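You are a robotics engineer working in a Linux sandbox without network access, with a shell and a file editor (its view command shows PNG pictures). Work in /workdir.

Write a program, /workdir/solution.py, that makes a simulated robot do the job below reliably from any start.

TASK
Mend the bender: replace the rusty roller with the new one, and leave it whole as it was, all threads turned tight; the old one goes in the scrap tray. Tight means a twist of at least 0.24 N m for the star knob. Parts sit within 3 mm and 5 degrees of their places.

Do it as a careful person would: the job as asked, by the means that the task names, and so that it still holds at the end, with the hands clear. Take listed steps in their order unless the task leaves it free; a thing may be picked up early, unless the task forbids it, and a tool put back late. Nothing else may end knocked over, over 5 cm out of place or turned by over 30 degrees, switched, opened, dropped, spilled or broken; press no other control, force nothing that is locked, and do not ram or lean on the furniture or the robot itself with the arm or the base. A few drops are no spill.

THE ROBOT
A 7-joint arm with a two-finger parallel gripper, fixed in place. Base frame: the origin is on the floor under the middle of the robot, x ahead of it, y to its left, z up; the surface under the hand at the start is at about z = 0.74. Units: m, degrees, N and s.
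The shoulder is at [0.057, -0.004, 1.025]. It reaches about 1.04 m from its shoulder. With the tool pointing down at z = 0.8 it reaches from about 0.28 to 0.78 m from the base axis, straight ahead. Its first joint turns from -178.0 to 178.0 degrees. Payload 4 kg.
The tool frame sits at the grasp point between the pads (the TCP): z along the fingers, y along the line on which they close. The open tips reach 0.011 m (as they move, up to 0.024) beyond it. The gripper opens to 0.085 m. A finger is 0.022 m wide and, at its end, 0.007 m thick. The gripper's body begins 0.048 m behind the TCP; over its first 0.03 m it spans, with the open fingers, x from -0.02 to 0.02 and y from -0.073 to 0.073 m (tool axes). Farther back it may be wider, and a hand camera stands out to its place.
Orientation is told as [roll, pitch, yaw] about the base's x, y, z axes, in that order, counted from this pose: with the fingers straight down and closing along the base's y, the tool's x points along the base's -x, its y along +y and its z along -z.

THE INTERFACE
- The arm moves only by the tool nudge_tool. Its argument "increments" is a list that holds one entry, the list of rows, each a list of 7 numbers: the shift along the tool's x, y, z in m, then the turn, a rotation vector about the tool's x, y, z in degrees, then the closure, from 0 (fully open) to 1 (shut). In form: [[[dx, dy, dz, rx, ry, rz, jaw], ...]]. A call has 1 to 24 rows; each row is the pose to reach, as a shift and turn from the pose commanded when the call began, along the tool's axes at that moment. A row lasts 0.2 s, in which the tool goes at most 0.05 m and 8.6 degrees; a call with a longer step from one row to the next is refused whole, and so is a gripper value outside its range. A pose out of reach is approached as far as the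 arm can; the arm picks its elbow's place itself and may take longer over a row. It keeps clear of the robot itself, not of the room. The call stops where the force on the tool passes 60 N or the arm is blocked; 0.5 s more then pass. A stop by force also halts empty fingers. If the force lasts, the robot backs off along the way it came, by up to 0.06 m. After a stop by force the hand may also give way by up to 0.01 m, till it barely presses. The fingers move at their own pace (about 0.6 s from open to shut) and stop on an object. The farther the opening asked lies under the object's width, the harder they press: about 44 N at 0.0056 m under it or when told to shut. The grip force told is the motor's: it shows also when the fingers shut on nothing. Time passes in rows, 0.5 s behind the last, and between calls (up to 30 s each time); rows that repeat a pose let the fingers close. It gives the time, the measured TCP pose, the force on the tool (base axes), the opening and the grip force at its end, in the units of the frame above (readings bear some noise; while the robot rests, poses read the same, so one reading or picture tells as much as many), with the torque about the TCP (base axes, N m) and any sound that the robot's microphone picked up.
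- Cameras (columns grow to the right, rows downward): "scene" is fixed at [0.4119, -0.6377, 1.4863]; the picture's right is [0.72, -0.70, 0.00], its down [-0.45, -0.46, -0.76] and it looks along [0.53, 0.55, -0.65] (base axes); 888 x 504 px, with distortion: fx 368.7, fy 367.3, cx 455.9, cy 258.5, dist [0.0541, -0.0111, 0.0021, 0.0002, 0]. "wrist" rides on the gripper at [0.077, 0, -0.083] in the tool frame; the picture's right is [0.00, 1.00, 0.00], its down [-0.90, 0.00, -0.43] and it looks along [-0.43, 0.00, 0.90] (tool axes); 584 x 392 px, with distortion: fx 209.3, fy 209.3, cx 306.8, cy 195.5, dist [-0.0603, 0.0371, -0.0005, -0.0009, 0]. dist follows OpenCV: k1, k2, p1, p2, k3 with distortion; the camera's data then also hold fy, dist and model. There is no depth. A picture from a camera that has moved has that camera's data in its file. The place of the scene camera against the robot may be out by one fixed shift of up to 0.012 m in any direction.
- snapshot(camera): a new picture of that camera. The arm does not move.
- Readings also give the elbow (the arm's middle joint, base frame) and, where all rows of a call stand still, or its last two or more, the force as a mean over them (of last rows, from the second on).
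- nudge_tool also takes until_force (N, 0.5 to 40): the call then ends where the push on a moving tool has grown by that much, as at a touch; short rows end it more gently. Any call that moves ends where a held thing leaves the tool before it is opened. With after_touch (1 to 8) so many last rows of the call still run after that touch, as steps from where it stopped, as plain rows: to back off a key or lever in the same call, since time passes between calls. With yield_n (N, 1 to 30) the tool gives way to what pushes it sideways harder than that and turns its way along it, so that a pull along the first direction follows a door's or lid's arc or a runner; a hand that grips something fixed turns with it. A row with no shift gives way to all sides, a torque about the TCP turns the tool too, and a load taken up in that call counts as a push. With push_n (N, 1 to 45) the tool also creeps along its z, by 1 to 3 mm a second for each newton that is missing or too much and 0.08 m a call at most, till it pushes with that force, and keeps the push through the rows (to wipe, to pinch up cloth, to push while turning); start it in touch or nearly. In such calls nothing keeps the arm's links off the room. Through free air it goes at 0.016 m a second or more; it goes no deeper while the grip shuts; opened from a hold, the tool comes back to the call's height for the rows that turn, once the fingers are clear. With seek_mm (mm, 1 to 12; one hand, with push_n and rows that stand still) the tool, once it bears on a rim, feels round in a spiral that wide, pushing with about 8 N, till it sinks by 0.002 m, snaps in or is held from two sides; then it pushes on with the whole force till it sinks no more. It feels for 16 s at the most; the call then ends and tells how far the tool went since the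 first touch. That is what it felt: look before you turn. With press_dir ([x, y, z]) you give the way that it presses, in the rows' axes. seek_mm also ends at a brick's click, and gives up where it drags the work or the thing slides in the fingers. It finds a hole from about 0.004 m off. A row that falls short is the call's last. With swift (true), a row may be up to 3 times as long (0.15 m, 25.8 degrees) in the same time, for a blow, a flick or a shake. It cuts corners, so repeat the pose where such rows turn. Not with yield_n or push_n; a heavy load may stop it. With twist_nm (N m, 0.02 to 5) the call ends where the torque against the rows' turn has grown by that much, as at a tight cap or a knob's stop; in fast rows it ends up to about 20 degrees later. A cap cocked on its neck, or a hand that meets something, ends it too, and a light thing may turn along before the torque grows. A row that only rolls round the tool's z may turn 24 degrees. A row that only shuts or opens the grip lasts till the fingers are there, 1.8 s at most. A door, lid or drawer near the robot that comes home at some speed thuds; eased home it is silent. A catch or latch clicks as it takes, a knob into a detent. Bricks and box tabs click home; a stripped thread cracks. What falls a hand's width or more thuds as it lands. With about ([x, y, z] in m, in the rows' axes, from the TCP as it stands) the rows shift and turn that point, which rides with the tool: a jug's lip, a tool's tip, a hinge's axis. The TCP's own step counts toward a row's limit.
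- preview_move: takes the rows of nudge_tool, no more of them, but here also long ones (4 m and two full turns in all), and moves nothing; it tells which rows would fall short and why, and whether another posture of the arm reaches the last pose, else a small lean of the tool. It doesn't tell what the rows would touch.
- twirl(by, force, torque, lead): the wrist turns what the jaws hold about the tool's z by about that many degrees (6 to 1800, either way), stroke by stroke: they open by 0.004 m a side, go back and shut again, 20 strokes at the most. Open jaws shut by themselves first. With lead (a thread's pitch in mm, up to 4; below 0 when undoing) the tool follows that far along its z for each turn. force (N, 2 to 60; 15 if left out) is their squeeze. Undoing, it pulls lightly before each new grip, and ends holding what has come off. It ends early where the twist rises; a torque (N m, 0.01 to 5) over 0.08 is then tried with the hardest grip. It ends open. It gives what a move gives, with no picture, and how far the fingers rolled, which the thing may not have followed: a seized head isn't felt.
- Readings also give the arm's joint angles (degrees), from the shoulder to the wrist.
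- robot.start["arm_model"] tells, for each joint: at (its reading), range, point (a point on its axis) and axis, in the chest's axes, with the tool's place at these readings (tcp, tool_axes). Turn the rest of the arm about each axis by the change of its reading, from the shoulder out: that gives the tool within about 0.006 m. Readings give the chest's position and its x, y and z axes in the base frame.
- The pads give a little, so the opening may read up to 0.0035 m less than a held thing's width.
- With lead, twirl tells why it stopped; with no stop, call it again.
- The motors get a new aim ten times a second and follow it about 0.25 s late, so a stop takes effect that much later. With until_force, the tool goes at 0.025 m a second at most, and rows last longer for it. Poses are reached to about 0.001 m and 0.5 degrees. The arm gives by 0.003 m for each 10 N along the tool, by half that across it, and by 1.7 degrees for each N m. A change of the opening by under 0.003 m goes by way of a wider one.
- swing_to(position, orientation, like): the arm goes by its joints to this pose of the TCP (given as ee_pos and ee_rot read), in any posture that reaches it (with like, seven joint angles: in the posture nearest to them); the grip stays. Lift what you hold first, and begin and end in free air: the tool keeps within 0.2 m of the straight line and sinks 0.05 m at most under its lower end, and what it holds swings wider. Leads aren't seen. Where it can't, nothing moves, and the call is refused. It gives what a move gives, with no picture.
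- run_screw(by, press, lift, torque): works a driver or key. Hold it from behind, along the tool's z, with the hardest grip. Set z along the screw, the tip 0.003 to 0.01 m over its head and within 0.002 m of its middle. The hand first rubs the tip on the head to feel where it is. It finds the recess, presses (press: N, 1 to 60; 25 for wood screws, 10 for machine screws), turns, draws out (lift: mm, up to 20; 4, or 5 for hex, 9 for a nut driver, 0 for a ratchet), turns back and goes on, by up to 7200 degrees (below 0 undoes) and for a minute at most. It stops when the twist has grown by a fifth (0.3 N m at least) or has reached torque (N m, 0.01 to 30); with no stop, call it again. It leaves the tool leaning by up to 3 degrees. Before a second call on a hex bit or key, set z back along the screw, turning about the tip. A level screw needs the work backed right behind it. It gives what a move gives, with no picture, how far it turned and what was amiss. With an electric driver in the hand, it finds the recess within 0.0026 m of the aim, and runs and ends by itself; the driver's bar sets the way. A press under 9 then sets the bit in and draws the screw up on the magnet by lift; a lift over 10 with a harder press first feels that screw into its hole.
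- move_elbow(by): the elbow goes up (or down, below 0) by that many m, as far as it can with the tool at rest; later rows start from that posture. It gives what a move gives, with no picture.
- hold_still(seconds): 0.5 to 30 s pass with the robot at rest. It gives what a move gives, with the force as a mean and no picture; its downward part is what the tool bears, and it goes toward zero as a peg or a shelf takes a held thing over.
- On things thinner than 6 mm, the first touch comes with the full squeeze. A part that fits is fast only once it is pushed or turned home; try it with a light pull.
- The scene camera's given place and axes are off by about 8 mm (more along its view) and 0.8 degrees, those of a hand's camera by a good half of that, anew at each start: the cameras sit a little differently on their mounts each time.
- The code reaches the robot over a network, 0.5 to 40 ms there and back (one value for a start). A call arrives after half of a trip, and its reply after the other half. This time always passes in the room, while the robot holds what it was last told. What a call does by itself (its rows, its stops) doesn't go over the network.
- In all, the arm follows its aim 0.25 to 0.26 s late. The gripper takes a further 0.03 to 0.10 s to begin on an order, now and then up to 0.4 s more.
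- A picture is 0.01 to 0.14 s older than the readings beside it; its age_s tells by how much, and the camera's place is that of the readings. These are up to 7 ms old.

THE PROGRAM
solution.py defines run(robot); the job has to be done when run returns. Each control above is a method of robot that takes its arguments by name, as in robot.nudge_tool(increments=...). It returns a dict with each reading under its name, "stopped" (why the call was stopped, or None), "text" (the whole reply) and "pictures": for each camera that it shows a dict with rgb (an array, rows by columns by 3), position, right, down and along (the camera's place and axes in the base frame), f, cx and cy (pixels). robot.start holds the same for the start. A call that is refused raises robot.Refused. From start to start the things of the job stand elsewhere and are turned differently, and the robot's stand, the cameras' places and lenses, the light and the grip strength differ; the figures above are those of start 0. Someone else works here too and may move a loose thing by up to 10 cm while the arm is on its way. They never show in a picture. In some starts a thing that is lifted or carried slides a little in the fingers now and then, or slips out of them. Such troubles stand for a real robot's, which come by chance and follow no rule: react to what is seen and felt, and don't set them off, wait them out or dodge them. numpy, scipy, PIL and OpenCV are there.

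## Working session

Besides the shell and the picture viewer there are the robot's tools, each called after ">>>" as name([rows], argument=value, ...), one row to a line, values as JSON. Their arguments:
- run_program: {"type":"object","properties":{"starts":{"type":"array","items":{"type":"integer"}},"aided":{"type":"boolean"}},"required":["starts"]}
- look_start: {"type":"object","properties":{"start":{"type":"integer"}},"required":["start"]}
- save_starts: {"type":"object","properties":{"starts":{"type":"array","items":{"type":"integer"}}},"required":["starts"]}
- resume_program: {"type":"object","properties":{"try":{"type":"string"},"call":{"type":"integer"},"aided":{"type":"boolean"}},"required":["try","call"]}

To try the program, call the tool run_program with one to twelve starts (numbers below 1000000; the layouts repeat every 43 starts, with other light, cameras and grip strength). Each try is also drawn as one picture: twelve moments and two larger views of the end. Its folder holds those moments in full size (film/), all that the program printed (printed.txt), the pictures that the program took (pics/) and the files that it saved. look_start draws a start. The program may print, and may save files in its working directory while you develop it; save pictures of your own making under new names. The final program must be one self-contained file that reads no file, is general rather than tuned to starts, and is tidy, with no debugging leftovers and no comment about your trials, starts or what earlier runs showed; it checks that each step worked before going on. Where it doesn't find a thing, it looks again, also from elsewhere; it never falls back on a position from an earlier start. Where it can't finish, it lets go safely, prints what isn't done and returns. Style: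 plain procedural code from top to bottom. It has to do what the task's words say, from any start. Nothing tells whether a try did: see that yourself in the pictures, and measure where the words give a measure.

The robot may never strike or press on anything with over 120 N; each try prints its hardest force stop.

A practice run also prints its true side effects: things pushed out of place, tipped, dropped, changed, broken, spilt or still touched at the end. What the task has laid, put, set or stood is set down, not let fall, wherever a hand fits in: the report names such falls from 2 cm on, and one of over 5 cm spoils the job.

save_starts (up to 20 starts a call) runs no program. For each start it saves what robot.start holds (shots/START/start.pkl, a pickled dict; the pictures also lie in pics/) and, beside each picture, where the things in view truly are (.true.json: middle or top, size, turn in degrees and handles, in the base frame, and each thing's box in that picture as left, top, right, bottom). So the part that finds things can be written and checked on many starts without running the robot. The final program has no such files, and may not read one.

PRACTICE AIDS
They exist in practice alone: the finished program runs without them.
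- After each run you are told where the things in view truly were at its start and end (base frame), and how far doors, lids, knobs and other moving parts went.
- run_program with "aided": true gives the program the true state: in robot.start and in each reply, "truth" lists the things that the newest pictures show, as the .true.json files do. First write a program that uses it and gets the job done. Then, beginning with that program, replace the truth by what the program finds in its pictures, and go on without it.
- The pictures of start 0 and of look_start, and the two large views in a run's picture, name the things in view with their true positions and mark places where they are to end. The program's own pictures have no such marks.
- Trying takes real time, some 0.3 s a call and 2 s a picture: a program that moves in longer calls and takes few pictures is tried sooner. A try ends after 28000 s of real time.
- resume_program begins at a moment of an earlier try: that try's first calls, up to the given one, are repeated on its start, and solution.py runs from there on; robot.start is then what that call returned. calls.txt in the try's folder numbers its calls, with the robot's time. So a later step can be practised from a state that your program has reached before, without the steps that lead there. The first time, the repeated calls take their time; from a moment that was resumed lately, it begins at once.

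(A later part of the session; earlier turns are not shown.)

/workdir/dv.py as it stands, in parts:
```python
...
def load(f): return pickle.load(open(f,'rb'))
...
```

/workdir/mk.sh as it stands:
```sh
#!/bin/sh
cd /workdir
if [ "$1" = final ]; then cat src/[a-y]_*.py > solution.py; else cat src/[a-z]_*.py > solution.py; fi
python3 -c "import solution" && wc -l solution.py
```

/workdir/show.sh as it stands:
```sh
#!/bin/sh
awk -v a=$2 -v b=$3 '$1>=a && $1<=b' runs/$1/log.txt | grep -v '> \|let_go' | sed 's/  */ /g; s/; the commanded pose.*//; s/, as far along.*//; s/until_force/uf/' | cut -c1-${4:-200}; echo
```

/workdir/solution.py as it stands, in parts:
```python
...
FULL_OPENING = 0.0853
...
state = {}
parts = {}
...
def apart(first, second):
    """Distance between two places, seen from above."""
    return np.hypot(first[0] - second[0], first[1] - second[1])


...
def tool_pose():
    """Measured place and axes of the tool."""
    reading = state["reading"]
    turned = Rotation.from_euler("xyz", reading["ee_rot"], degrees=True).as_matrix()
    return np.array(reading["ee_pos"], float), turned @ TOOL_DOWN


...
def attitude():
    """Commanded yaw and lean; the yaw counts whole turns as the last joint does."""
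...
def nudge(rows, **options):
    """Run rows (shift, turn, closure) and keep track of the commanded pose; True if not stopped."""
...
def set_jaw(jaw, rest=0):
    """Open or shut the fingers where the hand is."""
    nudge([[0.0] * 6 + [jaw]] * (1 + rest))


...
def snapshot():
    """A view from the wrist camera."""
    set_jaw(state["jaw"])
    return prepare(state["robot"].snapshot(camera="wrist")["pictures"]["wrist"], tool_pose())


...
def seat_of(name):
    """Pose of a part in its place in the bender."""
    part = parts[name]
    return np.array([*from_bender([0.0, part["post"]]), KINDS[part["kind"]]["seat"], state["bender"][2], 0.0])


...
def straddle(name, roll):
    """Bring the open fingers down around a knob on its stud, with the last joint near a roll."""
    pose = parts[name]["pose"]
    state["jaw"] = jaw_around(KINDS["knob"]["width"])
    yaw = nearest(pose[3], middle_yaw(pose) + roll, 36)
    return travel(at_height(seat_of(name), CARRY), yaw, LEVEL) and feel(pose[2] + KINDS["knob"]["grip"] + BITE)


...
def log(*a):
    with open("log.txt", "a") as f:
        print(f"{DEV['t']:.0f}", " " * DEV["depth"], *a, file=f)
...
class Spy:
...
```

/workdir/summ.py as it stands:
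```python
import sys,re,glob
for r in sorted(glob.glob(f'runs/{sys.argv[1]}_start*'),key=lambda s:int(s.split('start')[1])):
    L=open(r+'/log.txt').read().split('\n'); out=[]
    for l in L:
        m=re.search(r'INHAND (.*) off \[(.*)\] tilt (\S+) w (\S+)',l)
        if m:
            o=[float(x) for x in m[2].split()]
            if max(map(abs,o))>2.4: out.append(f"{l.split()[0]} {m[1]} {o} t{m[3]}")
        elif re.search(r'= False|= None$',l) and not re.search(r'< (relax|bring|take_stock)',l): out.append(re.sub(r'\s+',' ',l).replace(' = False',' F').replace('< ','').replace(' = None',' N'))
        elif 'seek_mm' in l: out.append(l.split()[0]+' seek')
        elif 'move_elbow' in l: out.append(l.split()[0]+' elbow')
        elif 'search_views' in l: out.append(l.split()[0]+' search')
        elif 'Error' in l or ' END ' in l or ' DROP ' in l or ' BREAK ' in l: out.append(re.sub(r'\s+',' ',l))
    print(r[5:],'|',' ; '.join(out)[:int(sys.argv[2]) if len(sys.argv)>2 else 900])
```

>>> run_program(starts=[141,147,148,151], aided=true)

```text
start 141: the program ran to its end; ended at 966 s after 546 calls; force stops 0; side effects: none; picture: runs/020_start141/film.png
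truly, at the start (base frame, m): roller middle [0.638, -0.017, 0.776], turned -90.0 degrees; brass collar middle [0.638, -0.017, 0.799], turned -90.0 degrees; roller middle [0.461, -0.064, 0.756], turned 57.0 degrees; brass collar middle [0.638, -0.133, 0.799], turned -90.0 degrees; bridge bar middle [0.638, -0.075, 0.811], turned -90.0 degrees; star knob middle [0.638, -0.017, 0.827], turned -90.0 degrees; star knob middle [0.638, -0.133, 0.827], turned -90.0 degrees; rusty roller middle [0.638, -0.133, 0.776], turned -90.0 degrees; scrap tray top [0.648, -0.405, 0.744], turned -90.0 degrees; bender crank middle [0.719, -0.046, 0.823], turned to 0.0 degrees (shut 0.0, open 360.0)
truly, at the end (base frame, m): roller middle [0.638, -0.017, 0.776], turned -90.0 degrees; brass collar middle [0.638, -0.017, 0.799], turned -90.0 degrees; roller middle [0.638, -0.133, 0.776], turned 57.0 degrees; brass collar middle [0.638, -0.133, 0.799], turned -90.0 degrees; bridge bar middle [0.639, -0.075, 0.811], turned -90.0 degrees; star knob middle [0.638, -0.017, 0.827], turned 67.0 degrees; star knob middle [0.638, -0.133, 0.827], turned -138.0 degrees; rusty roller middle [0.65, -0.405, 0.76], turned -87.0 degrees; scrap tray top [0.648, -0.405, 0.744], turned -90.0 degrees; bender crank middle [0.719, -0.046, 0.823], turned to 0.0 degrees (shut 0.0, open 360.0); scrap tray middle [0.648, -0.405, 0.757], turned -90.0 degrees; bender leaflet middle [0.905, -0.351, 0.873], turned -89.0 degrees
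truly, parts that move: bender crank turns from 0 (shut) to 360 (open) degrees: 0 at the start, 0 to 0 on the way, 0 at the end
The bender is mended, and the rusty roller is in the scrap tray.
breakaway first knob 0.39
breakaway second knob 0.36

start 147: the program ran to its end; ended at 1034 s after 588 calls; force stops 0; side effects: none; picture: runs/020_start147/film.png
truly, at the start (base frame, m): roller middle [0.688, 0.133, 0.776], turned -90.0 degrees; brass collar middle [0.688, 0.133, 0.799], turned -90.0 degrees; roller middle [0.737, 0.397, 0.756], turned -110.0 degrees; brass collar middle [0.688, 0.017, 0.799], turned -90.0 degrees; bridge bar middle [0.688, 0.075, 0.811], turned -90.0 degrees; star knob middle [0.688, 0.133, 0.827], turned -90.0 degrees; star knob middle [0.688, 0.017, 0.827], turned -90.0 degrees; rusty roller middle [0.688, 0.017, 0.776], turned -90.0 degrees; scrap tray top [0.698, -0.255, 0.744], turned -90.0 degrees; bender crank middle [0.769, 0.104, 0.823], turned to 0.0 degrees (shut 0.0, open 360.0)
truly, at the end (base frame, m): roller middle [0.688, 0.133, 0.776], turned -90.0 degrees; brass collar middle [0.688, 0.133, 0.799], turned -90.0 degrees; roller middle [0.688, 0.017, 0.776], turned -58.0 degrees; brass collar middle [0.688, 0.017, 0.799], turned -90.0 degrees; bridge bar middle [0.688, 0.076, 0.811], turned -90.0 degrees; star knob middle [0.688, 0.133, 0.827], turned -85.0 degrees; star knob middle [0.688, 0.017, 0.827], turned -164.0 degrees; rusty roller middle [0.697, -0.255, 0.76], turned -90.0 degrees; scrap tray top [0.698, -0.255, 0.744], turned -90.0 degrees; bender crank middle [0.769, 0.104, 0.823], turned to 0.0 degrees (shut 0.0, open 360.0); scrap tray middle [0.698, -0.255, 0.757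], turned -90.0 degrees; bender leaflet middle [0.94, -0.198, 0.873], turned -102.0 degrees
truly, parts that move: bender crank turns from 0 (shut) to 360 (open) degrees: 0 at the start, 0 to 0 on the way, 0 at the end
The bender is mended, and the rusty roller is in the scrap tray.
breakaway first knob 0.41
breakaway second knob 0.32

start 148: the program ran to its end; ended at 1084 s after 625 calls; force stops 0; side effects: none; picture: runs/020_start148/film.png
truly, at the start (base frame, m): roller middle [0.688, 0.133, 0.776], turned -90.0 degrees; brass collar middle [0.688, 0.133, 0.799], turned -90.0 degrees; roller middle [0.762, 0.273, 0.756], turned 110.0 degrees; brass collar middle [0.688, 0.017, 0.799], turned -90.0 degrees; bridge bar middle [0.688, 0.075, 0.811], turned -90.0 degrees; star knob middle [0.688, 0.133, 0.827], turned -90.0 degrees; star knob middle [0.688, 0.017, 0.827], turned -90.0 degrees; rusty roller middle [0.688, 0.017, 0.776], turned -90.0 degrees; scrap tray top [0.698, -0.255, 0.744], turned -90.0 degrees
truly, at the end (base frame, m): roller middle [0.688, 0.133, 0.776], turned -90.0 degrees; brass collar middle [0.688, 0.133, 0.799], turned -90.0 degrees; roller middle [0.688, 0.017, 0.776], turned 150.0 degrees; brass collar middle [0.688, 0.017, 0.799], turned -90.0 degrees; bridge bar middle [0.688, 0.076, 0.811], turned -90.0 degrees; star knob middle [0.688, 0.133, 0.827], turned -150.0 degrees; star knob middle [0.688, 0.017, 0.827], turned -154.0 degrees; rusty roller middle [0.701, -0.256, 0.76], turned -89.0 degrees; scrap tray top [0.698, -0.255, 0.744], turned -90.0 degrees; bender crank middle [0.769, 0.104, 0.823], turned to 0.0 degrees (shut 0.0, open 360.0); scrap tray middle [0.698, -0.255, 0.757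], turned -90.0 degrees
truly, parts that move: bender crank turns from 0 (shut) to 360 (open) degrees: 0 at the start, 0 to 0 on the way, 0 at the end
The bender is mended, and the rusty roller is in the scrap tray.
breakaway first knob 0.45
breakaway second knob 0.39

start 151: the program ran to its end; ended at 1106 s after 658 calls; force stops 0; side effects: none; picture: runs/020_start151/film.png
truly, at the start (base frame, m): roller middle [0.638, 0.083, 0.776], turned -90.0 degrees; roller middle [0.469, -0.091, 0.756], turned -102.0 degrees; brass collar middle [0.638, -0.033, 0.799], turned -90.0 degrees; bridge bar middle [0.638, 0.025, 0.811], turned -90.0 degrees; star knob middle [0.638, 0.083, 0.827], turned -90.0 degrees; star knob middle [0.638, -0.033, 0.827], turned -90.0 degrees; rusty roller middle [0.638, -0.033, 0.776], turned -90.0 degrees; scrap tray top [0.648, -0.305, 0.744], turned -90.0 degrees; bender crank middle [0.719, 0.054, 0.823], turned to 0.0 degrees (shut 0.0, open 360.0)
truly, at the end (base frame, m): roller middle [0.638, 0.083, 0.776], turned -90.0 degrees; brass collar middle [0.638, 0.083, 0.799], turned -90.0 degrees; roller middle [0.638, -0.033, 0.776], turned -78.0 degrees; brass collar middle [0.638, -0.033, 0.799], turned -91.0 degrees; bridge bar middle [0.638, 0.026, 0.811], turned -89.0 degrees; star knob middle [0.638, 0.083, 0.827], turned -136.0 degrees; star knob middle [0.638, -0.033, 0.827], turned -142.0 degrees; rusty roller middle [0.648, -0.305, 0.76], turned -90.0 degrees; scrap tray top [0.648, -0.305, 0.744], turned -90.0 degrees; bender crank middle [0.719, 0.054, 0.823], turned to 0.0 degrees (shut 0.0, open 360.0); scrap tray middle [0.648, -0.305, 0.757], turned -90.0 degrees; bender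 leaflet middle [0.935, -0.209, 0.873], turned -92.0 degrees
truly, parts that move: bender crank turns from 0 (shut) to 360 (open) degrees: 0 at the start, 0 to 0 on the way, 0 at the end
The bender is mended, and the rusty roller is in the scrap tray.
breakaway first knob 0.35
breakaway second knob 0.32
```

```bash
cd /workdir && python3 summ.py 020 1100; awk '/> tighten/,/< tighten/' runs/020_start151/log.txt | grep -v straddle | sed 's/.*Tz \([-0-9.]*\).*/\1/' | tr '\n' ' '; cp -r src src_v2a
```

```text
020_start141 | 903 END elbow 1.1134 fmax 10.3 ; 933 BREAK first knob [0.03, 0.39, 0.38, 0.1, 0.19, 0.26, 0.07, 0.33, 0.23, 0.16, 0.21, 0.18, 0.14, 0.01] ; 966 BREAK second knob [0.07, 0.07, 0.36, 0.21, -0.09, 0.11, 0.05, 0.07, 0.04, 0.18, 0.1, 0.17, 0.08, -0.07]
020_start147 | 321 star knob [-0.6, 0.2, -6.9] t0 ; 461 roller [0.2, -0.3, 2.8] t20 ; 586 slide_on bar F ; 586 mount bar F ; 968 END elbow 1.1486 fmax 12.4 ; 998 BREAK first knob [0.19, 0.41, 0.28, 0.24, 0.18, 0.22, 0.25, 0.24, 0.31, 0.23, 0.19, 0.27, 0.04, 0.1] ; 1034 BREAK second knob [0.29, 0.32, 0.29, 0.12, 0.32, -0.13, 0.26, 0.14, -0.01, 0.12, -0.07, 0.23, -0.08, 0.13]
020_start148 | 41 elbow ; 854 seek ; 1016 END elbow 1.1429 fmax 11.4 ; 1047 BREAK first knob [0.04, 0.33, 0.45, 0.28, 0.18, 0.32, 0.38, 0.12, 0.31, 0.25, 0.23, 0.06, 0.17, -0.05] ; 1084 BREAK second knob [0.18, 0.39, 0.18, 0.37, 0.17, 0.37, 0.3, 0.18, 0.32, 0.23, 0.18, 0.25, 0.06, 0.06]
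020_start151 | 453 close_on new roller F ; 453 pick_loose new roller F ; 453 take_hold new roller F ; 503 slide_on new roller F ; 503 mount new roller F ; 507 roller [-0.1, -0.4, 2.7] t0 ; 542 move F ; 542 travel F ; 543 slide_on new roller F ; 543 mount new roller F ; 626 seek ; 675 seek ; 1037 END elbow 1.1215 fmax 13.1 ; 1069 BREAK first knob [0.08, 0.12, 0.31, 0.22, 0.0, 0.33, 0.08, -0.03, 0.35, 0.0, 0.04, 0.03, 0.13, 0.24] ; 1106 BREAK second knob [0.27, 0.06, 0.1, 0.32, 0.18, 0.28, 0.08, 0.27, 0.08, 0.25, -0.06, 0.24, -0.06, 0.14]
835    > tighten first knob -0.06 0.01 -0.05 0.18 0.28 0.3 0.21 0.37 0.32 0.3 0.45 0.34 0.35 0.28 0.36 0.22 0.27 0.22 0.13 0.48 0.03 0.0 859    < tighten first knob = True 996    > tighten second knob 0.0 0.04 0.01 -0.03 -0.02 0.06 0.08 0.13 0.27 0.25 0.17 0.17 0.3 0.29 0.24 0.42 0.25 0.32 0.18 0.27 0.28 0.01 0.4 0.48 0.03 0.01 1026    < tighten second knob = True 
```

```bash
cd /workdir && cat > mkres.py <<'E'
# usage: mkres.py RUN PICNUM EXPFILE -> solution.py that restores the state saved with that picture; prints the call number
import sys,glob,pickle,re,subprocess,base64
run,n,exp=sys.argv[1:4]
f=glob.glob(f'runs/{run}/p{int(n):03d}_*.pkl')[0]; d=pickle.load(open(f,'rb'))
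L=open(f'runs/{run}/log.txt').read().split('\n')
i=[k for k,l in enumerate(L) if f'PIC p{int(n):03d}_' in l][0]
call=int([re.search(r' \.(\d+) ',l)[1] for l in L[:i] if re.search(r'^\d+ +\.(\d+) ',l)][-1])
subprocess.run('./mk.sh')
blob=base64.b64encode(pickle.dumps((d['state'],d['parts']))).decode()
open('solution.py','a').write(f'''
def restore(robot):
    import base64
    s, p = pickle.loads(base64.b64decode("{blob}"))
    state.update(s); parts.update(p)
    state.update(robot=Spy(robot), reading=robot.start, jaw=1.0 if s["held"] else max(0, 1 - robot.start["width"] / FULL_OPENING))
    state["aim"] = tool_pose()
def run(robot):
    try:
        restore(robot); experiment()
    except Exception:
        log(traceback.format_exc()); print(traceback.format_exc()[-600:])
'''+open(exp).read())
print('call',call)
E
cat > exp/twist.py <<'E'
def knob_yaw(name):
    r = state["robot"].snapshot(camera="wrist")
    t = min([t for t in r["truth"] if t["name"] == "star knob"], key=lambda t: apart(t["centre"], seat_of(name)))
    return t["yaw"], {k: v for k, v in t.items() if k not in ("name", "centre", "yaw", "box", "size")}
def experiment():
    name = "first knob"
    straddle(name, 60.0); set_jaw(1.0)
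    print(knob_yaw(name))
    for k in range(40):
        nudge([[0.0] * 5 + [2.5, 1.0]] * 2); tw = [state["reading"]["torque"][2]]
        for _ in range(4):
            set_jaw(1.0); tw.append(state["reading"]["torque"][2])
        r = state["reading"]
        print(k, "aim", round(attitude()[0], 1), "hand", r["ee_rot"][2], "knob", knob_yaw(name)[0], "w", r["width"], tw, r.get("sound", ""))
        if np.median(tw) > 0.9: break
E
grep -n 'PIC\|> tighten' runs/020_start151/log.txt | tail -22 | head -12 | cut -c1-80; head -5 runs/020_start151/calls.txt
```

```text
592:599     PIC p031_pick_loose 
629:635     PIC p032_inspect_post 
632:637     PIC p033_inspect_post 
647:641       PIC p034_examine 
657:648     PIC p035_pick_loose 
697:684     PIC p036_inspect_post 
700:686     PIC p037_inspect_post 
716:693       PIC p038_examine 
729:700     PIC p039_pick_loose 
811:832     PIC p040_inspect_post 
814:835     PIC p041_inspect_post 
820:835    > tighten first knob
1 1.2 s nudge_tool
2 8.8 s swing_to
3 8.8 s snapshot
4 19.0 s nudge_tool
5 19.8 s nudge_tool
```

```bash
cd /workdir && python3 mkres.py 020_start151 41 exp/twist.py; sed -n '812,822p' runs/020_start151/log.txt | cut -c1-150
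```

```text
1263 solution.py
call 474
834       .473 5  [0.6371, -0.1212, 0.8917] [0.0, 0.2, -89.8] F [-0.23, -0.3, 0.02] Tz -0.03 w 0.0484 j [-56, 75]  
835     .474 1  [0.6372, -0.1212, 0.8918] [0.0, 0.2, -89.8] F [-0.31, 0.1, 0.29] Tz -0.02 w 0.0484 j [-56, 75]  
835     PIC p041_inspect_post 
835     < spot_things knob = [[0.7202,[0.638, -0.0333, 0.815, 60.0, 0.0]],[0.4015,[0.672, -0.0133, 0.815, 24.0, 0.0]]]
835     < spot_things knob = [[0.6824,[0.638, -0.0353, 0.823, 60.0, 0.0]],[0.4349,[0.672, -0.0133, 0.823, 24.0, 0.0]]]
835     < spot_things knob = [[0.6234,[0.636, -0.0373, 0.835, 60.0, 0.0]],[0.4573,[0.674, -0.0173, 0.835, 24.0, 0.0]]]
835     < fit_part knob = [[0.6381, -0.0335, 0.8141, 62.4416, 0.0],0.8333]
835    < inspect_post first knob = True
835    > tighten first knob
835     > straddle first knob 30
838        .476 11  [0.6388, -0.0341, 0.8897] [0.0, -0.1, -153.5] F [-0.01, 0.16, -0.43] Tz -0.06 w 0.0484 j [-42, 8]  
```

>>> resume_program(try="020_start151", call=474, aided=true)

```text
start 151: the program ran to its end; ended at 943 s after 244 calls; force stops 0; side effects: none; picture: runs/021_start151/film.png
truly, at the start (base frame, m): roller middle [0.638, 0.083, 0.776], turned -90.0 degrees; roller middle [0.469, -0.091, 0.756], turned -102.0 degrees; brass collar middle [0.638, -0.033, 0.799], turned -90.0 degrees; bridge bar middle [0.638, 0.025, 0.811], turned -90.0 degrees; star knob middle [0.638, 0.083, 0.827], turned -90.0 degrees; star knob middle [0.638, -0.033, 0.827], turned -90.0 degrees; rusty roller middle [0.638, -0.033, 0.776], turned -90.0 degrees; scrap tray top [0.648, -0.305, 0.744], turned -90.0 degrees; bender crank middle [0.719, 0.054, 0.823], turned to 0.0 degrees (shut 0.0, open 360.0)
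truly, at the end (base frame, m): roller middle [0.638, 0.083, 0.776], turned -90.0 degrees; brass collar middle [0.638, 0.083, 0.799], turned -90.0 degrees; roller middle [0.563, -0.036, 0.762], turned -84.0 degrees; brass collar middle [0.516, -0.013, 0.747], turned -91.0 degrees; bridge bar middle [0.438, 0.065, 0.744], turned -89.0 degrees; star knob middle [0.515, 0.174, 0.752], turned -105.0 degrees; star knob middle [0.601, -0.123, 0.757], turned -78.0 degrees; rusty roller middle [0.648, -0.305, 0.76], turned -90.0 degrees; scrap tray top [0.648, -0.305, 0.744], turned -90.0 degrees; bender crank middle [0.719, 0.054, 0.823], turned to -0.0 degrees (shut 0.0, open 360.0); scrap tray middle [0.648, -0.305, 0.757], turned -90.0 degrees; bender leaflet middle [0.935, -0.209, 0.873], turned -92.0 degrees
truly, parts that move: bender crank turns from 0 (shut) to 360 (open) degrees: 0 at the start, 0 to 0 on the way, -0 at the end
.0077 [0.15, 0.13, 0.09, 0.1, 0.04] 
8 aim -130.5 hand -130.3 knob -78.0 w 0.0077 [0.12, 0.12, 0.07, 0.15, 0.15] 
9 aim -133.0 hand -132.7 knob -78.0 w 0.0071 [0.2, 0.22, 0.17, 0.19, 0.06] 
10 aim -135.5 hand -135.2 knob -78.0 w 0.0071 [0.22, 0.21, 0.12, 0.05, 0.2] 
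11 aim -138.0 hand -137.4 knob -78.0 w 0.0071 [0.27, 0.23, 0.2, 0.24, 0.19] 
12 aim -140.5 hand -139.8 knob -78.0 w 0.0076 [0.3, 0.2, 0.1, 0.28, 0.19] 
13 aim -143.0 hand -142.3 knob -78.0 w 0.0076 [0.23, 0.25, 0.23, 0.26, 0.27] 
14 aim -145.5 hand -145.1 knob -78.0 w 0.0076 [0.27, 0.21, 0.2, 0.23, 0.11] 
15 aim -148.0 hand -147.4 knob -78.0 w 0.0076 [0.18, 0.19, 0.21, 0.09, 0.11] 
16 aim -150.5 hand -149.9 knob -78.0 w 0.0076 [0.22, 0.17, 0.14, 0.21, 0.2] 
17 aim -153.0 hand -152.7 knob -78.0 w 0.0076 [0.16, 0.08, 0.09, 0.17, 0.07] 
18 aim -155.5 hand -155.0 knob -78.0 w 0.0076 [0.2, 0.15, 0.08, 0.14, 0.1] 
19 aim -158.0 hand -157.5 knob -78.0 w 0.0076 [0.08, 0.12, 0.1, 0.17, 0.17] 
20 aim -160.5 hand -160.1 knob -78.0 w 0.0076 [0.14, 0.21, 0.13, 0.11, 0.13] 
21 aim -163.0 hand -162.7 knob -78.0 w 0.0073 [0.12, 0.1, 0.15, 0.03, 0.06] 
22 aim -165.5 hand -165.1 knob -78.0 w 0.0073 [0.22, 0.23, 0.19, 0.21, 0.21] 
23 aim -168.0 hand -167.5 knob -78.0 w 0.0073 [0.16, 0.23, 0.23, 0.26, 0.24] 
24 aim -170.5 hand -169.6 knob -78.0 w 0.0076 [0.24, 0.2, 0.3, 0.26, 0.09] 
25 aim -173.0 hand -172.3 knob -78.0 w 0.0076 [0.22, 0.26, 0.19, 0.1, 0.07] 
26 aim -175.5 hand -174.9 knob -78.0 w 0.0076 [0.25, 0.19, 0.17, 0.21, 0.09] 
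27 aim -178.0 hand -177.5 knob -78.0 w 0.0076 [0.14, 0.16, 0.2, 0.25, 0.05] 
28 aim -180.5 hand -180.0 knob -78.0 w 0.0076 [0.18, 0.21, 0.18, 0.06, 0.1] 
29 aim -183.0 hand 177.3 knob -78.0 w 0.0076 [0.21, 0.19, 0.11, 0.06, 0.06] 
30 aim -185.5 hand 175.2 knob -78.0 w 0.0076 [0.19, 0.07, 0.08, 0.11, 0.0] 
31 aim -188.0 hand 172.3 knob -78.0 w 0.0076 [0.15, 0.15, 0.17, 0.03, 0.04] 
32 aim -190.5 hand 169.8 knob -78.0 w 0.0076 [0.14, 0.16, 0.05, 0.06, 0.1] 
33 aim -193.0 hand 167.4 knob -78.0 w 0.0073 [0.12, 0.12, 0.01, 0.04, 0.11] 
34 aim -195.5 hand 164.9 knob -78.0 w 0.0073 [0.21, 0.21, 0.16, 0.15, 0.07] 
35 aim -198.0 hand 162.4 knob -78.0 w 0.0073 [0.27, 0.23, 0.19, 0.17, 0.09] 
36 aim -200.5 hand 159.9 knob -78.0 w 0.0075 [0.18, 0.16, 0.24, 0.15, 0.03] 
37 aim -203.0 hand 157.5 knob -78.0 w 0.0075 [0.16, 0.14, 0.21, 0.13, 0.11] 
38 aim -205.5 hand 154.7 knob -78.0 w 0.0075 [0.23, 0.21, 0.19, 0.05, 0.15] 
39 aim -208.0 hand 152.5 knob -78.0 w 0.0075 [0.21, 0.19, 0.13, 0.2, 0.15]
```

```bash
cd /workdir && grep -B8 '> tighten first' runs/020_start141/log.txt | grep PIC; n=$(grep -B8 '> tighten first' runs/020_start141/log.txt | grep PIC | sed 's/.*PIC p0*\([0-9]*\)_.*/\1/'); sed -i 's/range(40)/range(30)/; s/print(k, "aim".*/log("TW", k, round(attitude()[0], 1), r["ee_rot"][2], knob_yaw(name)[0], r["width"], tw, r.get("sound", ""))/' exp/twist.py; python3 mkres.py 020_start141 $n exp/twist.py; grep -n 'snapshot' runs/020_start141/calls.txt | sed -n "${n}p"
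```

```text
709     PIC p035_inspect_post 
1263 solution.py
call 383
384:384 708.9 s snapshot
```

>>> resume_program(try="020_start141", call=384, aided=true)

```text
start 141: the program ran to its end; ended at 829 s after 184 calls; force stops 0; side effects: rr knob1 is still touched; picture: runs/022_start141/film.png
truly, at the start (base frame, m): roller middle [0.638, -0.017, 0.776], turned -90.0 degrees; brass collar middle [0.638, -0.017, 0.799], turned -90.0 degrees; roller middle [0.461, -0.064, 0.756], turned 57.0 degrees; brass collar middle [0.638, -0.133, 0.799], turned -90.0 degrees; bridge bar middle [0.638, -0.075, 0.811], turned -90.0 degrees; star knob middle [0.638, -0.017, 0.827], turned -90.0 degrees; star knob middle [0.638, -0.133, 0.827], turned -90.0 degrees; rusty roller middle [0.638, -0.133, 0.776], turned -90.0 degrees; scrap tray top [0.648, -0.405, 0.744], turned -90.0 degrees; bender crank middle [0.719, -0.046, 0.823], turned to 0.0 degrees (shut 0.0, open 360.0)
truly, at the end (base frame, m): roller middle [0.638, -0.017, 0.776], turned -90.0 degrees; brass collar middle [0.638, -0.017, 0.799], turned -90.0 degrees; roller middle [0.638, -0.133, 0.776], turned 57.0 degrees; brass collar middle [0.638, -0.133, 0.799], turned -90.0 degrees; bridge bar middle [0.639, -0.075, 0.811], turned -90.0 degrees; star knob middle [0.519, 0.075, 0.752], turned 109.0 degrees; star knob middle [0.638, -0.133, 0.827], turned -163.0 degrees; rusty roller middle [0.65, -0.406, 0.76], turned -89.0 degrees; scrap tray top [0.648, -0.405, 0.744], turned -90.0 degrees; bender crank middle [0.719, -0.046, 0.823], turned to 0.0 degrees (shut 0.0, open 360.0); scrap tray middle [0.648, -0.405, 0.757], turned -90.0 degrees; bender leaflet middle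 [0.905, -0.351, 0.873], turned -89.0 degrees
truly, parts that move: bender crank turns from 0 (shut) to 360 (open) degrees: 0 at the start, 0 to 0 on the way, 0 at the end
(-129.0, {'tilt': 0, 'foot_top_z': [0.815, 0.839]})
```

```bash
cd /workdir && grep ' TW ' runs/022_start141/log.txt | sed 's/  */ /g'
```

```text
716 TW 0 -146.5 -146.7 -132.0 0.0362 [0.1, 0.16, 0.07, -0.02, -0.07] 
720 TW 1 -149.0 -149.1 -134.0 0.0362 [0.02, -0.03, 0.11, 0.06, 0.11] 
723 TW 2 -151.5 -151.6 -137.0 0.0362 [0.16, 0.05, 0.11, -0.02, 0.14] 
727 TW 3 -154.0 -154.0 -139.0 0.0362 [0.18, 0.13, 0.15, 0.1, 0.07] 
731 TW 4 -156.5 -156.3 -141.0 0.0362 [0.3, 0.12, 0.2, 0.13, 0.09] 
735 TW 5 -159.0 -158.9 -143.0 0.0362 [0.29, 0.09, 0.24, 0.02, -0.02] 
739 TW 6 -161.5 -161.4 -146.0 0.0362 [0.31, 0.21, 0.21, 0.26, 0.27] 
743 TW 7 -164.0 -163.9 -147.0 0.0362 [0.42, 0.19, 0.05, 0.19, 0.17] 
747 TW 8 -166.5 -166.6 -147.0 0.0362 [0.34, 0.08, -0.05, -0.07, -0.06] 
751 TW 9 -169.0 -169.1 -147.0 0.0362 [0.26, 0.05, 0.06, -0.15, -0.05] 
754 TW 10 -171.5 -171.8 -148.0 0.0354 [0.26, 0.01, -0.01, -0.18, -0.21] 
758 TW 11 -174.0 -174.2 -148.0 0.0354 [0.22, 0.09, -0.02, 0.08, 0.13] 
762 TW 12 -176.5 -177.1 -147.0 0.0354 [0.18, 0.08, 0.04, 0.08, -0.09] 
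766 TW 13 -179.0 -179.6 -147.0 0.0348 [0.02, 0.05, -0.14, -0.25, -0.3] 
770 TW 14 -181.5 178.2 -147.0 0.0344 [0.18, 0.24, 0.03, 0.04, 0.05] 
774 TW 15 -184.0 176.1 -148.0 0.0341 [0.32, 0.43, 0.33, 0.34, 0.16] 
778 TW 16 -186.5 173.7 -150.0 0.0345 [0.34, 0.35, 0.38, -0.02, 0.42] 
782 TW 17 -189.0 171.2 -152.0 0.0345 [0.51, 0.23, 0.4, 0.41, 0.18] 
786 TW 18 -191.5 168.7 -154.0 0.0345 [0.65, 0.46, 0.33, 0.1, 0.34] 
790 TW 19 -194.0 166.1 -156.0 0.0345 [0.5, 0.13, 0.33, 0.12, 0.02] 
794 TW 20 -196.5 163.9 -158.0 0.0349 [0.76, 0.58, 0.22, 0.26, 0.35] 
797 TW 21 -199.0 161.4 -160.0 0.0349 [0.64, 0.53, 0.39, 0.31, 0.24] 
801 TW 22 -201.5 158.8 -160.0 0.0349 [0.59, 0.68, 0.66, 0.31, 0.32] 
805 TW 23 -204.0 156.3 -161.0 0.0351 [0.66, 0.44, 0.43, 0.44, 0.24] 
809 TW 24 -206.5 153.8 -161.0 0.0357 [0.7, 0.57, 0.47, 0.35, 0.19] 
813 TW 25 -209.0 151.4 -162.0 0.0357 [0.65, 0.33, 0.19, 0.35, 0.22] 
817 TW 26 -211.5 148.8 -162.0 0.0357 [0.56, 0.52, 0.33, 0.45, 0.19] 
821 TW 27 -214.0 145.9 -162.0 0.0356 [0.48, 0.31, 0.28, 0.26, -0.04] 
825 TW 28 -216.5 143.3 -163.0 0.0356 [0.24, 0.41, 0.37, 0.2, 0.04] 
829 TW 29 -219.0 141.0 -163.0 0.0356 [0.41, 0.26, 0.1, 0.09, 0.17] 
```

```bash
cd /workdir && ./show.sh 020_start147 296 332 150 | head -40; echo ------; ./show.sh 020_start147 566 590 170
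```

```text
297 .146 11 [0.6881, 0.1337, 0.8428] [-0.2, 0.0, 71.9] F [0.4, -0.4, 0.2] Tz -0.01 w 0.0484 j [57, -96] 
298 .147 1 [0.6882, 0.133, 0.8423] [-0.1, 0.0, 71.9] F [0.02, -0.11, 0.28] Tz -0.02 w 0.0355 j [57, -96] 
298 < close_on second knob = True
302 .148 9 [0.6881, 0.133, 0.8429] [0.1, 0.1, -71.9] F [-0.9, 0.7, 1.5] Tz 0.04 w 0.0355 j [-55, 73] 
302 .149 1 [0.6881, 0.133, 0.8429] [0.0, 0.1, -72.0] F [-2.1, 0.1, 1.3] Tz 0.02 w 0.0355 j [-55, 73] 
303 .150 3 [0.6881, 0.133, 0.843] [0.0, 0.0, -72.0] F [1.25, 1.43, -8.79] Tz 0.02 w 0.0355 j [-55, 72] 
308 .151 11 [0.6888, 0.1334, 0.8429] [-0.2, 0.1, 72.1] F [-0.2, 0.6, -0.3] Tz 0.01 w 0.0483 j [57, -96] 
309 .152 1 [0.6879, 0.1327, 0.8422] [-0.1, 0.2, 72.1] F [-1.45, -1.21, 0.07] Tz 0.03 w 0.0355 j [57, -96] 
309 < close_on second knob = True
313 .153 9 [0.6882, 0.1329, 0.8435] [0.0, 0.1, -71.6] F [-1.6, 2.2, -0.1] Tz -0.02 w 0.0355 j [-55, 73] 
313 .154 1 [0.6882, 0.1329, 0.8435] [0.0, 0.2, -71.6] F [-1.9, 3.2, -0.7] Tz 0.01 w 0.0355 j [-55, 73] 
314 .155 3 [0.6886, 0.1329, 0.8481] [0.0, 0.2, -71.6] F [-2.69, 2.18, -1.19] Tz 0.02 w 0.0355 j [-55, 73] 
314 < unscrew second knob = True
314 < take_hold second knob = True
316 .156 5 {'uf': 15.0} [0.6884, 0.1324, 0.8731] [0.0, 0.0, -72.0] F [-0.2, -0.3, 0.1] Tz 0.03 w 0.0355 j [-55, 74] 
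317 .157 1 [0.6875, 0.1324, 0.8897] [0.0, 0.0, -72.0] F [-0.6, 0.2, -0.6] Tz 0.0 w 0.0355 j [-55, 74] 
318 .158 4 [0.6881, 0.1325, 0.8903] [0.0, 0.0, -72.0] F [-0.29, -0.23, -0.38] Tz -0.01 w 0.0355 j [-55, 75] 
318 < lift second knob = True
318 < free_spot second knob = [0.5677, 0.2248]
320 .159 6 [0.6678, 0.1677, 0.8907] [0.0, -0.1, -90.0] F [-0.3, -0.08, -0.65] Tz 0.02 w 0.0355 j [-52, 53] 
321 .160 1 [0.6678, 0.1677, 0.8904] [0.0, -0.1, -90.0] F [-0.32, 0.04, -0.36] Tz -0.01 w 0.0355 j [-52, 53] 
321 PIC p014_park [('star knob', [0.668, 0.167, 0.882], -105.0, 0)]
321 INHAND star knob off [-0.6 0.2 -6.9] tilt 0 w 0.0355
323 .162 7 [0.567, 0.2241, 0.8877] [0.0, -0.1, -90.0] F [-0.18, 0.43, -0.55] Tz 0.02 w 0.0355 j [-54, 37] 
328 .163 20 {'uf': 4.0} [0.5682, 0.2244, 0.7881] [0.0, -0.1, -90.0] F [0.3, 0.7, -1.3] Tz 0.01 w 0.0355 j [-50, 33] 
328 .164 2 {'uf': 4.0} [0.5674, 0.2247, 0.7796] [0.0, -0.1, -90.0] F [0.6, -0.1, -1.4] Tz -0.02 w 0.0355 j [-49, 32] 
331 .165 17 {'uf': 3.0} [0.5681, 0.2251, 0.7633] [0.0, -0.1, -90.0] F [-0.6, -0.2, 0.0] Tz 0.01 w 0.0355 j [-48, 32] stopped in row 10: TOUCH
332 .166 2 [0.5681, 0.225, 0.7633] [0.0, -0.1, -90.0] F [-0.02, 0.26, 0.11] Tz -0.01 w 0.0355 j [-48, 32] 

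------
567 .307 13 {'uf': 4.0} [0.5567, 0.042, 0.8291] [-0.1, 0.0, -90.0] F [1.2, -0.8, -0.8] Tz 0.0 w 0.0429 j [-56, 47] 
568 .308 1 [0.5568, 0.0419, 0.8293] [0.0, 0.0, -90.0] F [-0.08, 0.04, -0.02] Tz -0.03 w 0.0429 j [-56, 47] 
568 PIC p031_pick_loose 
568 < fit_part bar = [[0.5578, 0.0747, 0.7396, -0.0021, 0.0],0.875]
568 < plan_grip bar = [[0.5578, 0.0417, 0.7655],-90,[0.0, -0.0, 0.0]]
570 .310 3 [0.5568, 0.0419, 0.8305] [0.0, 0.0, -90.0] F [0.15, -0.17, -0.23] Tz 0.0 w 0.0429 j [-56, 47] 
574 .311 14 {'uf': 4.0} [0.5577, 0.0425, 0.7657] [-0.1, 0.0, -90.0] F [0.4, -0.9, 0.6] Tz 0.03 w 0.0429 j [-51, 44] 
575 .312 1 [0.5577, 0.0426, 0.7657] [0.0, 0.0, -89.9] F [0.14, -0.1, 0.41] Tz -0.06 w 0.0302 j [-51, 44] 
575 < close_on bar = True
575 < pick_loose bar = True
575 < take_hold bar = True
577 .313 5 [0.5567, 0.0415, 0.8901] [-0.1, -0.2, -90.0] F [0.8, -0.9, -3.7] Tz -0.02 w 0.0302 j [-60, 50] 
578 .314 4 [0.5568, 0.0424, 0.8899] [0.0, -0.2, -89.9] F [-0.03, -0.32, -3.01] Tz 0.0 w 0.0302 j [-60, 50] 
578 < lift bar = True
578 < plan_grip bar = [[0.6878, 0.0418, 0.8325],-89.98,[0.0, 0.0, 0.0]]
580 .315 8 [0.6877, 0.042, 0.8886] [0.0, 0.3, -89.9] F [0.36, 0.08, -2.7] Tz 0.01 w 0.0302 j [-54, 64] 
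582 .316 4 [0.6881, 0.0422, 0.8703] [0.0, 0.1, -89.9] F [0.27, -0.21, -3.4] Tz -0.02 w 0.0302 j [-54, 63] 
585 .317 14 {'uf': 5.0} [0.6888, 0.0437, 0.8386] [0.0, 0.3, -89.9] F [-0.5, 1.0, 1.6] Tz -0.01 w 0.0002 j [-53, 62] stopped in row 14: TOUCH
586 .318 2 [0.688, 0.0425, 0.8386] [0.0, 0.2, -89.9] F [0.02, 0.44, 1.7] Tz 0.0 w 0.0002 j [-53, 62] 
586 < slide_on bar = False
586 < mount bar = False
587 .319 1 [0.6882, 0.0425, 0.839] [0.0, 0.2, -89.9] F [0.56, -0.01, 0.44] Tz 0.0 w 0.0128 j [-53, 62] 
589 .320 4 [0.688, 0.0436, 0.8903] [0.0, 0.3, -89.9] F [0.0, 1.2, 0.5] Tz 0.02 w 0.0128 j [-54, 64] 
590 .321 4 [0.6884, 0.0586, 0.8892] [0.0, 0.3, -89.9] F [-0.21, 0.44, -0.18] Tz 0.01 w 0.0128 j [-53, 63] 
```

```bash
cd /workdir && ./show.sh 020_start151 436 456 190 | grep -v 'spot_things'; echo -----;  ./show.sh 020_start151 530 575 190 | grep -v 'spot_things'; echo ----; ./show.sh 020_start148 30 46 150
```

```text
437 .232 11 [0.4721, -0.1695, 0.8902] [0.2, 0.1, -90.0] F [0.04, 0.45, -0.3] Tz 0.02 w 0.0641 j [-77, 64] 
438 .233 4 [0.472, -0.1662, 0.8903] [-0.1, -0.3, -90.1] F [0.23, 0.03, 0.13] Tz 0.01 w 0.0641 j [-77, 64] 
439 .234 1 [0.4719, -0.1661, 0.8902] [-0.1, -0.3, -90.1] F [-0.15, 0.07, -0.41] Tz -0.03 w 0.0641 j [-77, 64] 
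439 PIC p019_examine 
439 < candidates new roller = [[0.9387,[0.468, -0.0914, 0.74, 0.0, 0.0]]]
439 < candidates new roller = [[0.6087,[0.47, -0.0914, 0.74, 148.0, 90.0]]]
439 < fit_part roller = [[0.4684, -0.0904, 0.7383, 0.0111, 0.0],0.7344]
439 < examine new roller = [[0.4684, -0.0904, 0.7383, 0.0111, 0.0],view]
439 < locate new roller = view
439 < plan_grip new roller = [[0.4684, -0.0904, 0.7673],-89.92,[0.0, 0.0, 0.0]]
442 .236 5 [0.4666, -0.0884, 0.8881] [-0.1, -0.2, -89.7] F [0.03, 0.32, -0.21] Tz 0.01 w 0.0641 j [-77, 53] 
443 .237 4 [0.4687, -0.0906, 0.8902] [0.2, 0.2, -90.2] F [0.05, -0.07, 0.29] Tz -0.02 w 0.0641 j [-77, 53] 
446 .238 12 {'uf': 4.0} [0.4701, -0.0902, 0.8326] [0.1, 0.2, -90.1] F [0.6, 0.0, 1.2] Tz -0.01 w 0.0641 j [-72, 49] 
447 .239 1 [0.4703, -0.0905, 0.833] [0.2, 0.2, -90.1] F [-0.06, -0.25, 0.4] Tz 0.01 w 0.0641 j [-72, 49] 
447 PIC p020_pick_loose 
447 < fit_part roller = [[0.4688, -0.0904, 0.7416, 12.0761, 0.0],0.6875]
447 < plan_grip new roller = [[0.4688, -0.0904, 0.769],-89.92,[0.0, 0.0, 0.0]]
448 .241 3 [0.4703, -0.0905, 0.8349] [0.2, 0.2, -90.2] F [-0.12, -0.27, 0.23] Tz -0.01 w 0.0641 j [-72, 49] 
452 .242 14 {'uf': 4.0} [0.4705, -0.091, 0.7695] [0.1, 0.2, -89.7] F [-0.1, -0.4, -0.1] Tz -0.02 w 0.0641 j [-65, 44] 
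453 .243 1 [0.4705, -0.091, 0.7696] [0.1, 0.2, -89.7] F [-0.02, -0.06, 0.1] Tz 0.0 w 0.0001 j [-65, 44] 
453 < close_on new roller = False
453 < pick_loose new roller = False
453 < take_hold new roller = False
454 .244 1 [0.4705, -0.091, 0.7696] [0.1, 0.2, -89.7] F [0.29, 0.12, -0.06] Tz -0.01 w 0.0127 j [-65, 44] 
456 .245 9 [0.4718, -0.0911, 0.891] [0.2, 0.2, -89.7] F [-0.3, -1.0, 0.9] Tz -0.02 w 0.0127 j [-77, 54] 

-----
531 .295 3 [0.4412, -0.0959, 0.834] [0.1, -0.1, -89.9] F [0.01, -0.37, -0.39] Tz 0.02 w 0.0655 j [-69, 50] 
534 .296 14 {'uf': 4.0} [0.4419, -0.0964, 0.7683] [0.1, 0.0, -89.9] F [0.9, -0.6, 0.7] Tz 0.02 w 0.0655 j [-62, 44] 
536 .297 1 [0.4421, -0.0963, 0.7682] [0.0, 0.0, -89.9] F [-0.26, 0.02, 0.38] Tz 0.01 w 0.0518 j [-62, 44] 
536 < close_on new roller = True
536 < pick_loose new roller = True
536 < take_hold new roller = True
538 .298 5 [0.44, -0.0972, 0.8899] [-0.1, 0.0, -89.9] F [0.3, -0.4, -5.3] Tz 0.02 w 0.0518 j [-76, 55] 
539 .299 4 [0.44, -0.097, 0.8899] [-0.1, 0.0, -89.9] F [0.02, -0.11, -4.77] Tz -0.02 w 0.0518 j [-76, 55] 
539 < lift new roller = True
539 < plan_grip new roller = [[0.638, -0.0333, 0.789],-89.92,[0.0, 0.0, 0.0]]
542 .300 10 [0.64, -0.0345, 0.8901] [0.0, -0.1, -89.9] F [0.72, -0.15, -0.08] Tz 0.01 w 0.0 j [-65, 61] stopped in row 10: the held thing left the tool
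542 < move = False
542 < travel = False
543 .301 2 [0.64, -0.0345, 0.89] [0.0, -0.1, -89.9] F [0.32, 0.21, 0.18] Tz 0.01 w 0.0 j [-65, 61] 
543 < slide_on new roller = False
543 < mount new roller = False
544 .302 1 [0.64, -0.0345, 0.89] [0.0, -0.1, -89.9] F [-0.28, -0.26, 0.18] Tz 0.02 w 0.0127 j [-65, 61] 
546 .303 4 [0.638, -0.0496, 0.8901] [0.0, -0.1, -89.9] F [0.01, -0.28, -0.07] Tz -0.01 w 0.0127 j [-65, 63] 
546 .304 1 [0.638, -0.0495, 0.8901] [0.0, -0.1, -89.9] F [-0.14, -0.36, -0.04] Tz 0.0 w 0.0127 j [-65, 63] 
546 PIC p026_inspect_post 
548 .306 5 [0.6371, -0.1204, 0.8908] [0.0, -0.1, -89.9] F [0.29, -0.07, 0.03] Tz 0.02 w 0.0127 j [-66, 71] 
549 .307 1 [0.6371, -0.1203, 0.8909] [0.0, -0.1, -89.9] F [-0.18, 0.32, 0.21] Tz 0.02 w 0.0127 j [-66, 71] 
549 PIC p027_inspect_post 
549 < fit_part roller = [[0.6379, -0.0324, 0.7612, -10.3062, 0.0],0.7083]
549 < inspect_post new roller = True
549 < plan_grip new roller = [[0.638, -0.0333, 0.789],-89.92,[0.0, 0.0, 0.0]]
551 .309 6 [0.6388, -0.0324, 0.8904] [0.0, 0.0, -90.1] F [-0.21, 0.27, 0.14] Tz -0.02 w 0.0657 j [-66, 61] 
556 .310 20 {'uf': 4.0} [0.6382, -0.0327, 0.7937] [0.0, 0.1, -90.1] F [-0.4, 0.4, 0.3] Tz -0.02 w 0.0657 j [-61, 57] 
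557 .311 1 {'uf': 4.0} [0.6375, -0.032, 0.7884] [-0.1, 0.0, -90.1] F [0.2, -0.4, 0.8] Tz 0.0 w 0.0657 j [-61, 57] 
558 .312 1 [0.6377, -0.0327, 0.7887] [0.1, 0.0, -90.1] F [0.23, -0.01, 0.13] Tz 0.02 w 0.052 j [-61, 57] 
558 < close_on new roller = True
558 < take_hold new roller = True
562 .313 18 {'uf': 15.0} [0.6376, -0.0334, 0.874] [0.1, 0.0, -90.1] F [-0.9, -0.9, -5.2] Tz 0.02 w 0.052 j [-65, 60] 
563 .314 1 [0.6397, -0.0337, 0.8899] [0.0, 0.0, -90.1] F [-1.1, 0.0, -4.4] Tz -0.01 w 0.052 j [-65, 61] 
564 .315 4 [0.6398, -0.0337, 0.8897] [0.1, 0.0, -90.1] F [-0.04, -0.07, -4.69] Tz -0.02 w 0.052 j [-65, 61] 
564 < lift new roller = True
564 < plan_grip new roller = [[0.638, -0.0333, 0.789],-89.92,[0.0, 0.0, 0.0]]
566 .316 4 [0.6383, -0.0338, 0.8901] [0.1, 0.0, -90.1] F [-0.38, -0.1, -4.61] Tz 0.01 w 0.052 j [-65, 61] 
567 .317 4 [0.638, -0.0324, 0.8739] [0.0, 0.0, -89.6] F [0.02, 0.23, -4.95] Tz 0.01 w 0.052 j [-65, 61] 
572 .318 20 {'uf': 5.0} [0.6376, -0.0326, 0.8154] [0.1, 0.0, -89.6] F [2.5, -2.6, -5.2] Tz 0.03 w 0.052 j [-62, 58] stopped in row 20: TOUCH
573 .319 2 [0.6376, -0.0326, 0.8154] [0.1, 0.0, -89.6] F [2.59, -1.13, -5.13] Tz 0.02 w 0.052 j [-62, 58] 

----
32 .13 10 [0.6593, -0.0422, 1.0286] [0.1, -0.1, 179.9] F [-0.25, -0.24, -0.21] Tz -0.02 w 0.0853 j [11, 8] 
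33 .14 1 [0.6594, -0.0421, 1.0288] [0.1, -0.1, 179.9] F [0.0, 0.28, 0.23] Tz -0.01 w 0.0853 j [11, 8] 
33 PIC p005_survey_bender 
36 .16 15 [0.7334, 0.0429, 0.9915] [4.9, 0.2, -90.0] F [-0.3, -0.22, -0.14] Tz -0.01 w 0.0853 j [-4, 85] 
37 .17 1 [0.7334, 0.0429, 0.9917] [4.9, 0.2, -90.0] F [-0.27, -0.15, -0.13] Tz -0.01 w 0.0853 j [-4, 85] 
37 PIC p006_survey_bender 
39 .19 7 [0.5907, 0.0432, 0.9908] [0.1, 0.4, -90.0] F [-0.38, 0.04, -0.17] Tz 0.0 w 0.0853 j [-6, 83] 
40 .20 4 [0.5982, 0.0388, 0.9901] [0.0, -0.1, -90.0] F [0.21, -0.09, 0.19] Tz -0.01 w 0.0853 j [-6, 84] 
41 .21 move_elbow {'by': 0.3} [0.5982, 0.0388, 0.9903] [0.0, -0.1, -90.0] F [-0.4, 0.3, 0.0] Tz 0.0 w 0.0853 j [-6, 84] {'out of reach, approached as 
43 .22 4 [0.5962, 0.0408, 0.9901] [0.0, -0.1, -90.0] F [-0.06, -0.2, 0.12] Tz 0.05 w 0.0853 j [-6, 83] 
43 .23 1 [0.5962, 0.0408, 0.99] [0.0, -0.1, -90.0] F [0.11, 0.01, 0.27] Tz 0.03 w 0.0853 j [-6, 83] 
43 PIC p007_survey_bender 
45 .25 6 [0.6748, -0.0006, 0.9109] [0.1, -0.2, -90.0] F [0.6, -0.01, -0.33] Tz 0.0 w 0.0853 j [-5, 88] 
46 .26 1 [0.6747, -0.0005, 0.911] [0.1, -0.1, -90.0] F [0.15, 0.22, 0.36] Tz -0.03 w 0.0853 j [-5, 88] 
46 PIC p008_survey_bender 
46 < calibrate = [[0.6879, 0.0747, 0.0554],[-0.0031, 0.0009, -0.0064, -0.0022, 0.0026, 0.0039],[0.7174, 0.5, 0.8696, 0.9022, 0.9022, 0.8696, 0.5652]]
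46 < survey_bender = [view,view,view,view,view,view]
46 < spot_things tray = [[0.4199,[0.2131, 0.1312, 0.74, 172.0, 0.0]]]
46 < candidates tray = []
46 < spot_things tray = [[0.4875,[1.1709, 0.074, 0.74, 80.0, 0.0]]]
46 < candidates tray = []
46 < spot_things tray = []
46 < candidates tray = []
46 < spot_things tray = [[0.8122,[0.6994, -0.2541, 0.74, 0.0, 0.0]]]
46 < candidates tray = [[0.8122,[0.6994, -0.2541, 0.74, 0.0, 0.0]]]
46 < spot_things roller = [[0.8185,[0.7611, 0.2712, 0.74, 0.0, 0.0]],[0.4256,[0.7451, 0.0592, 0.74, 0.0, 0.0]]]
46 < candidates new roller = [[0.8185,[0.7611, 0.2712, 0.74, 0.0, 0.0]]]
46 < spot_things roller = [[0.8302,[0.7609, 0.27, 0.74, 0.0, 0.0]]]
46 < candidates new roller = [[0.8302,[0.7609, 0.27, 0.74, 0.0, 0.0]]]
46 < spot_things roller = [[0.9359,[0.7614, 0.2727, 0.74, 0.0, 0.0]],[0.6331,[0.6594, -0.2073, 0.74, 0.0, 0.0]],[0.5153,[0.6694, -0.0293, 0.74, 0.0, 0
46 < candidates new roller = [[0.9359,[0.7614, 0.2727, 0.74, 0.0, 0.0]],[0.6331,[0.6594, -0.2073, 0.74, 0.0, 0.0]],[0.5153,[0.6694, -0.0293, 0.74, 0.0
46 < spot_things roller = [[0.7864,[0.7614, 0.2719, 0.74, 0.0, 0.0]],[0.4203,[0.7354, -0.2021, 0.74, 0.0, 0.0]],[0.415,[0.6594, -0.2001, 0.74, 0.0, 0.
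46 < candidates new roller = [[0.7864,[0.7614, 0.2719, 0.74, 0.0, 0.0]],[0.4203,[0.7354, -0.2021, 0.74, 0.0, 0.0]],[0.415,[0.6594, -0.2001, 0.74, 0.0,
```

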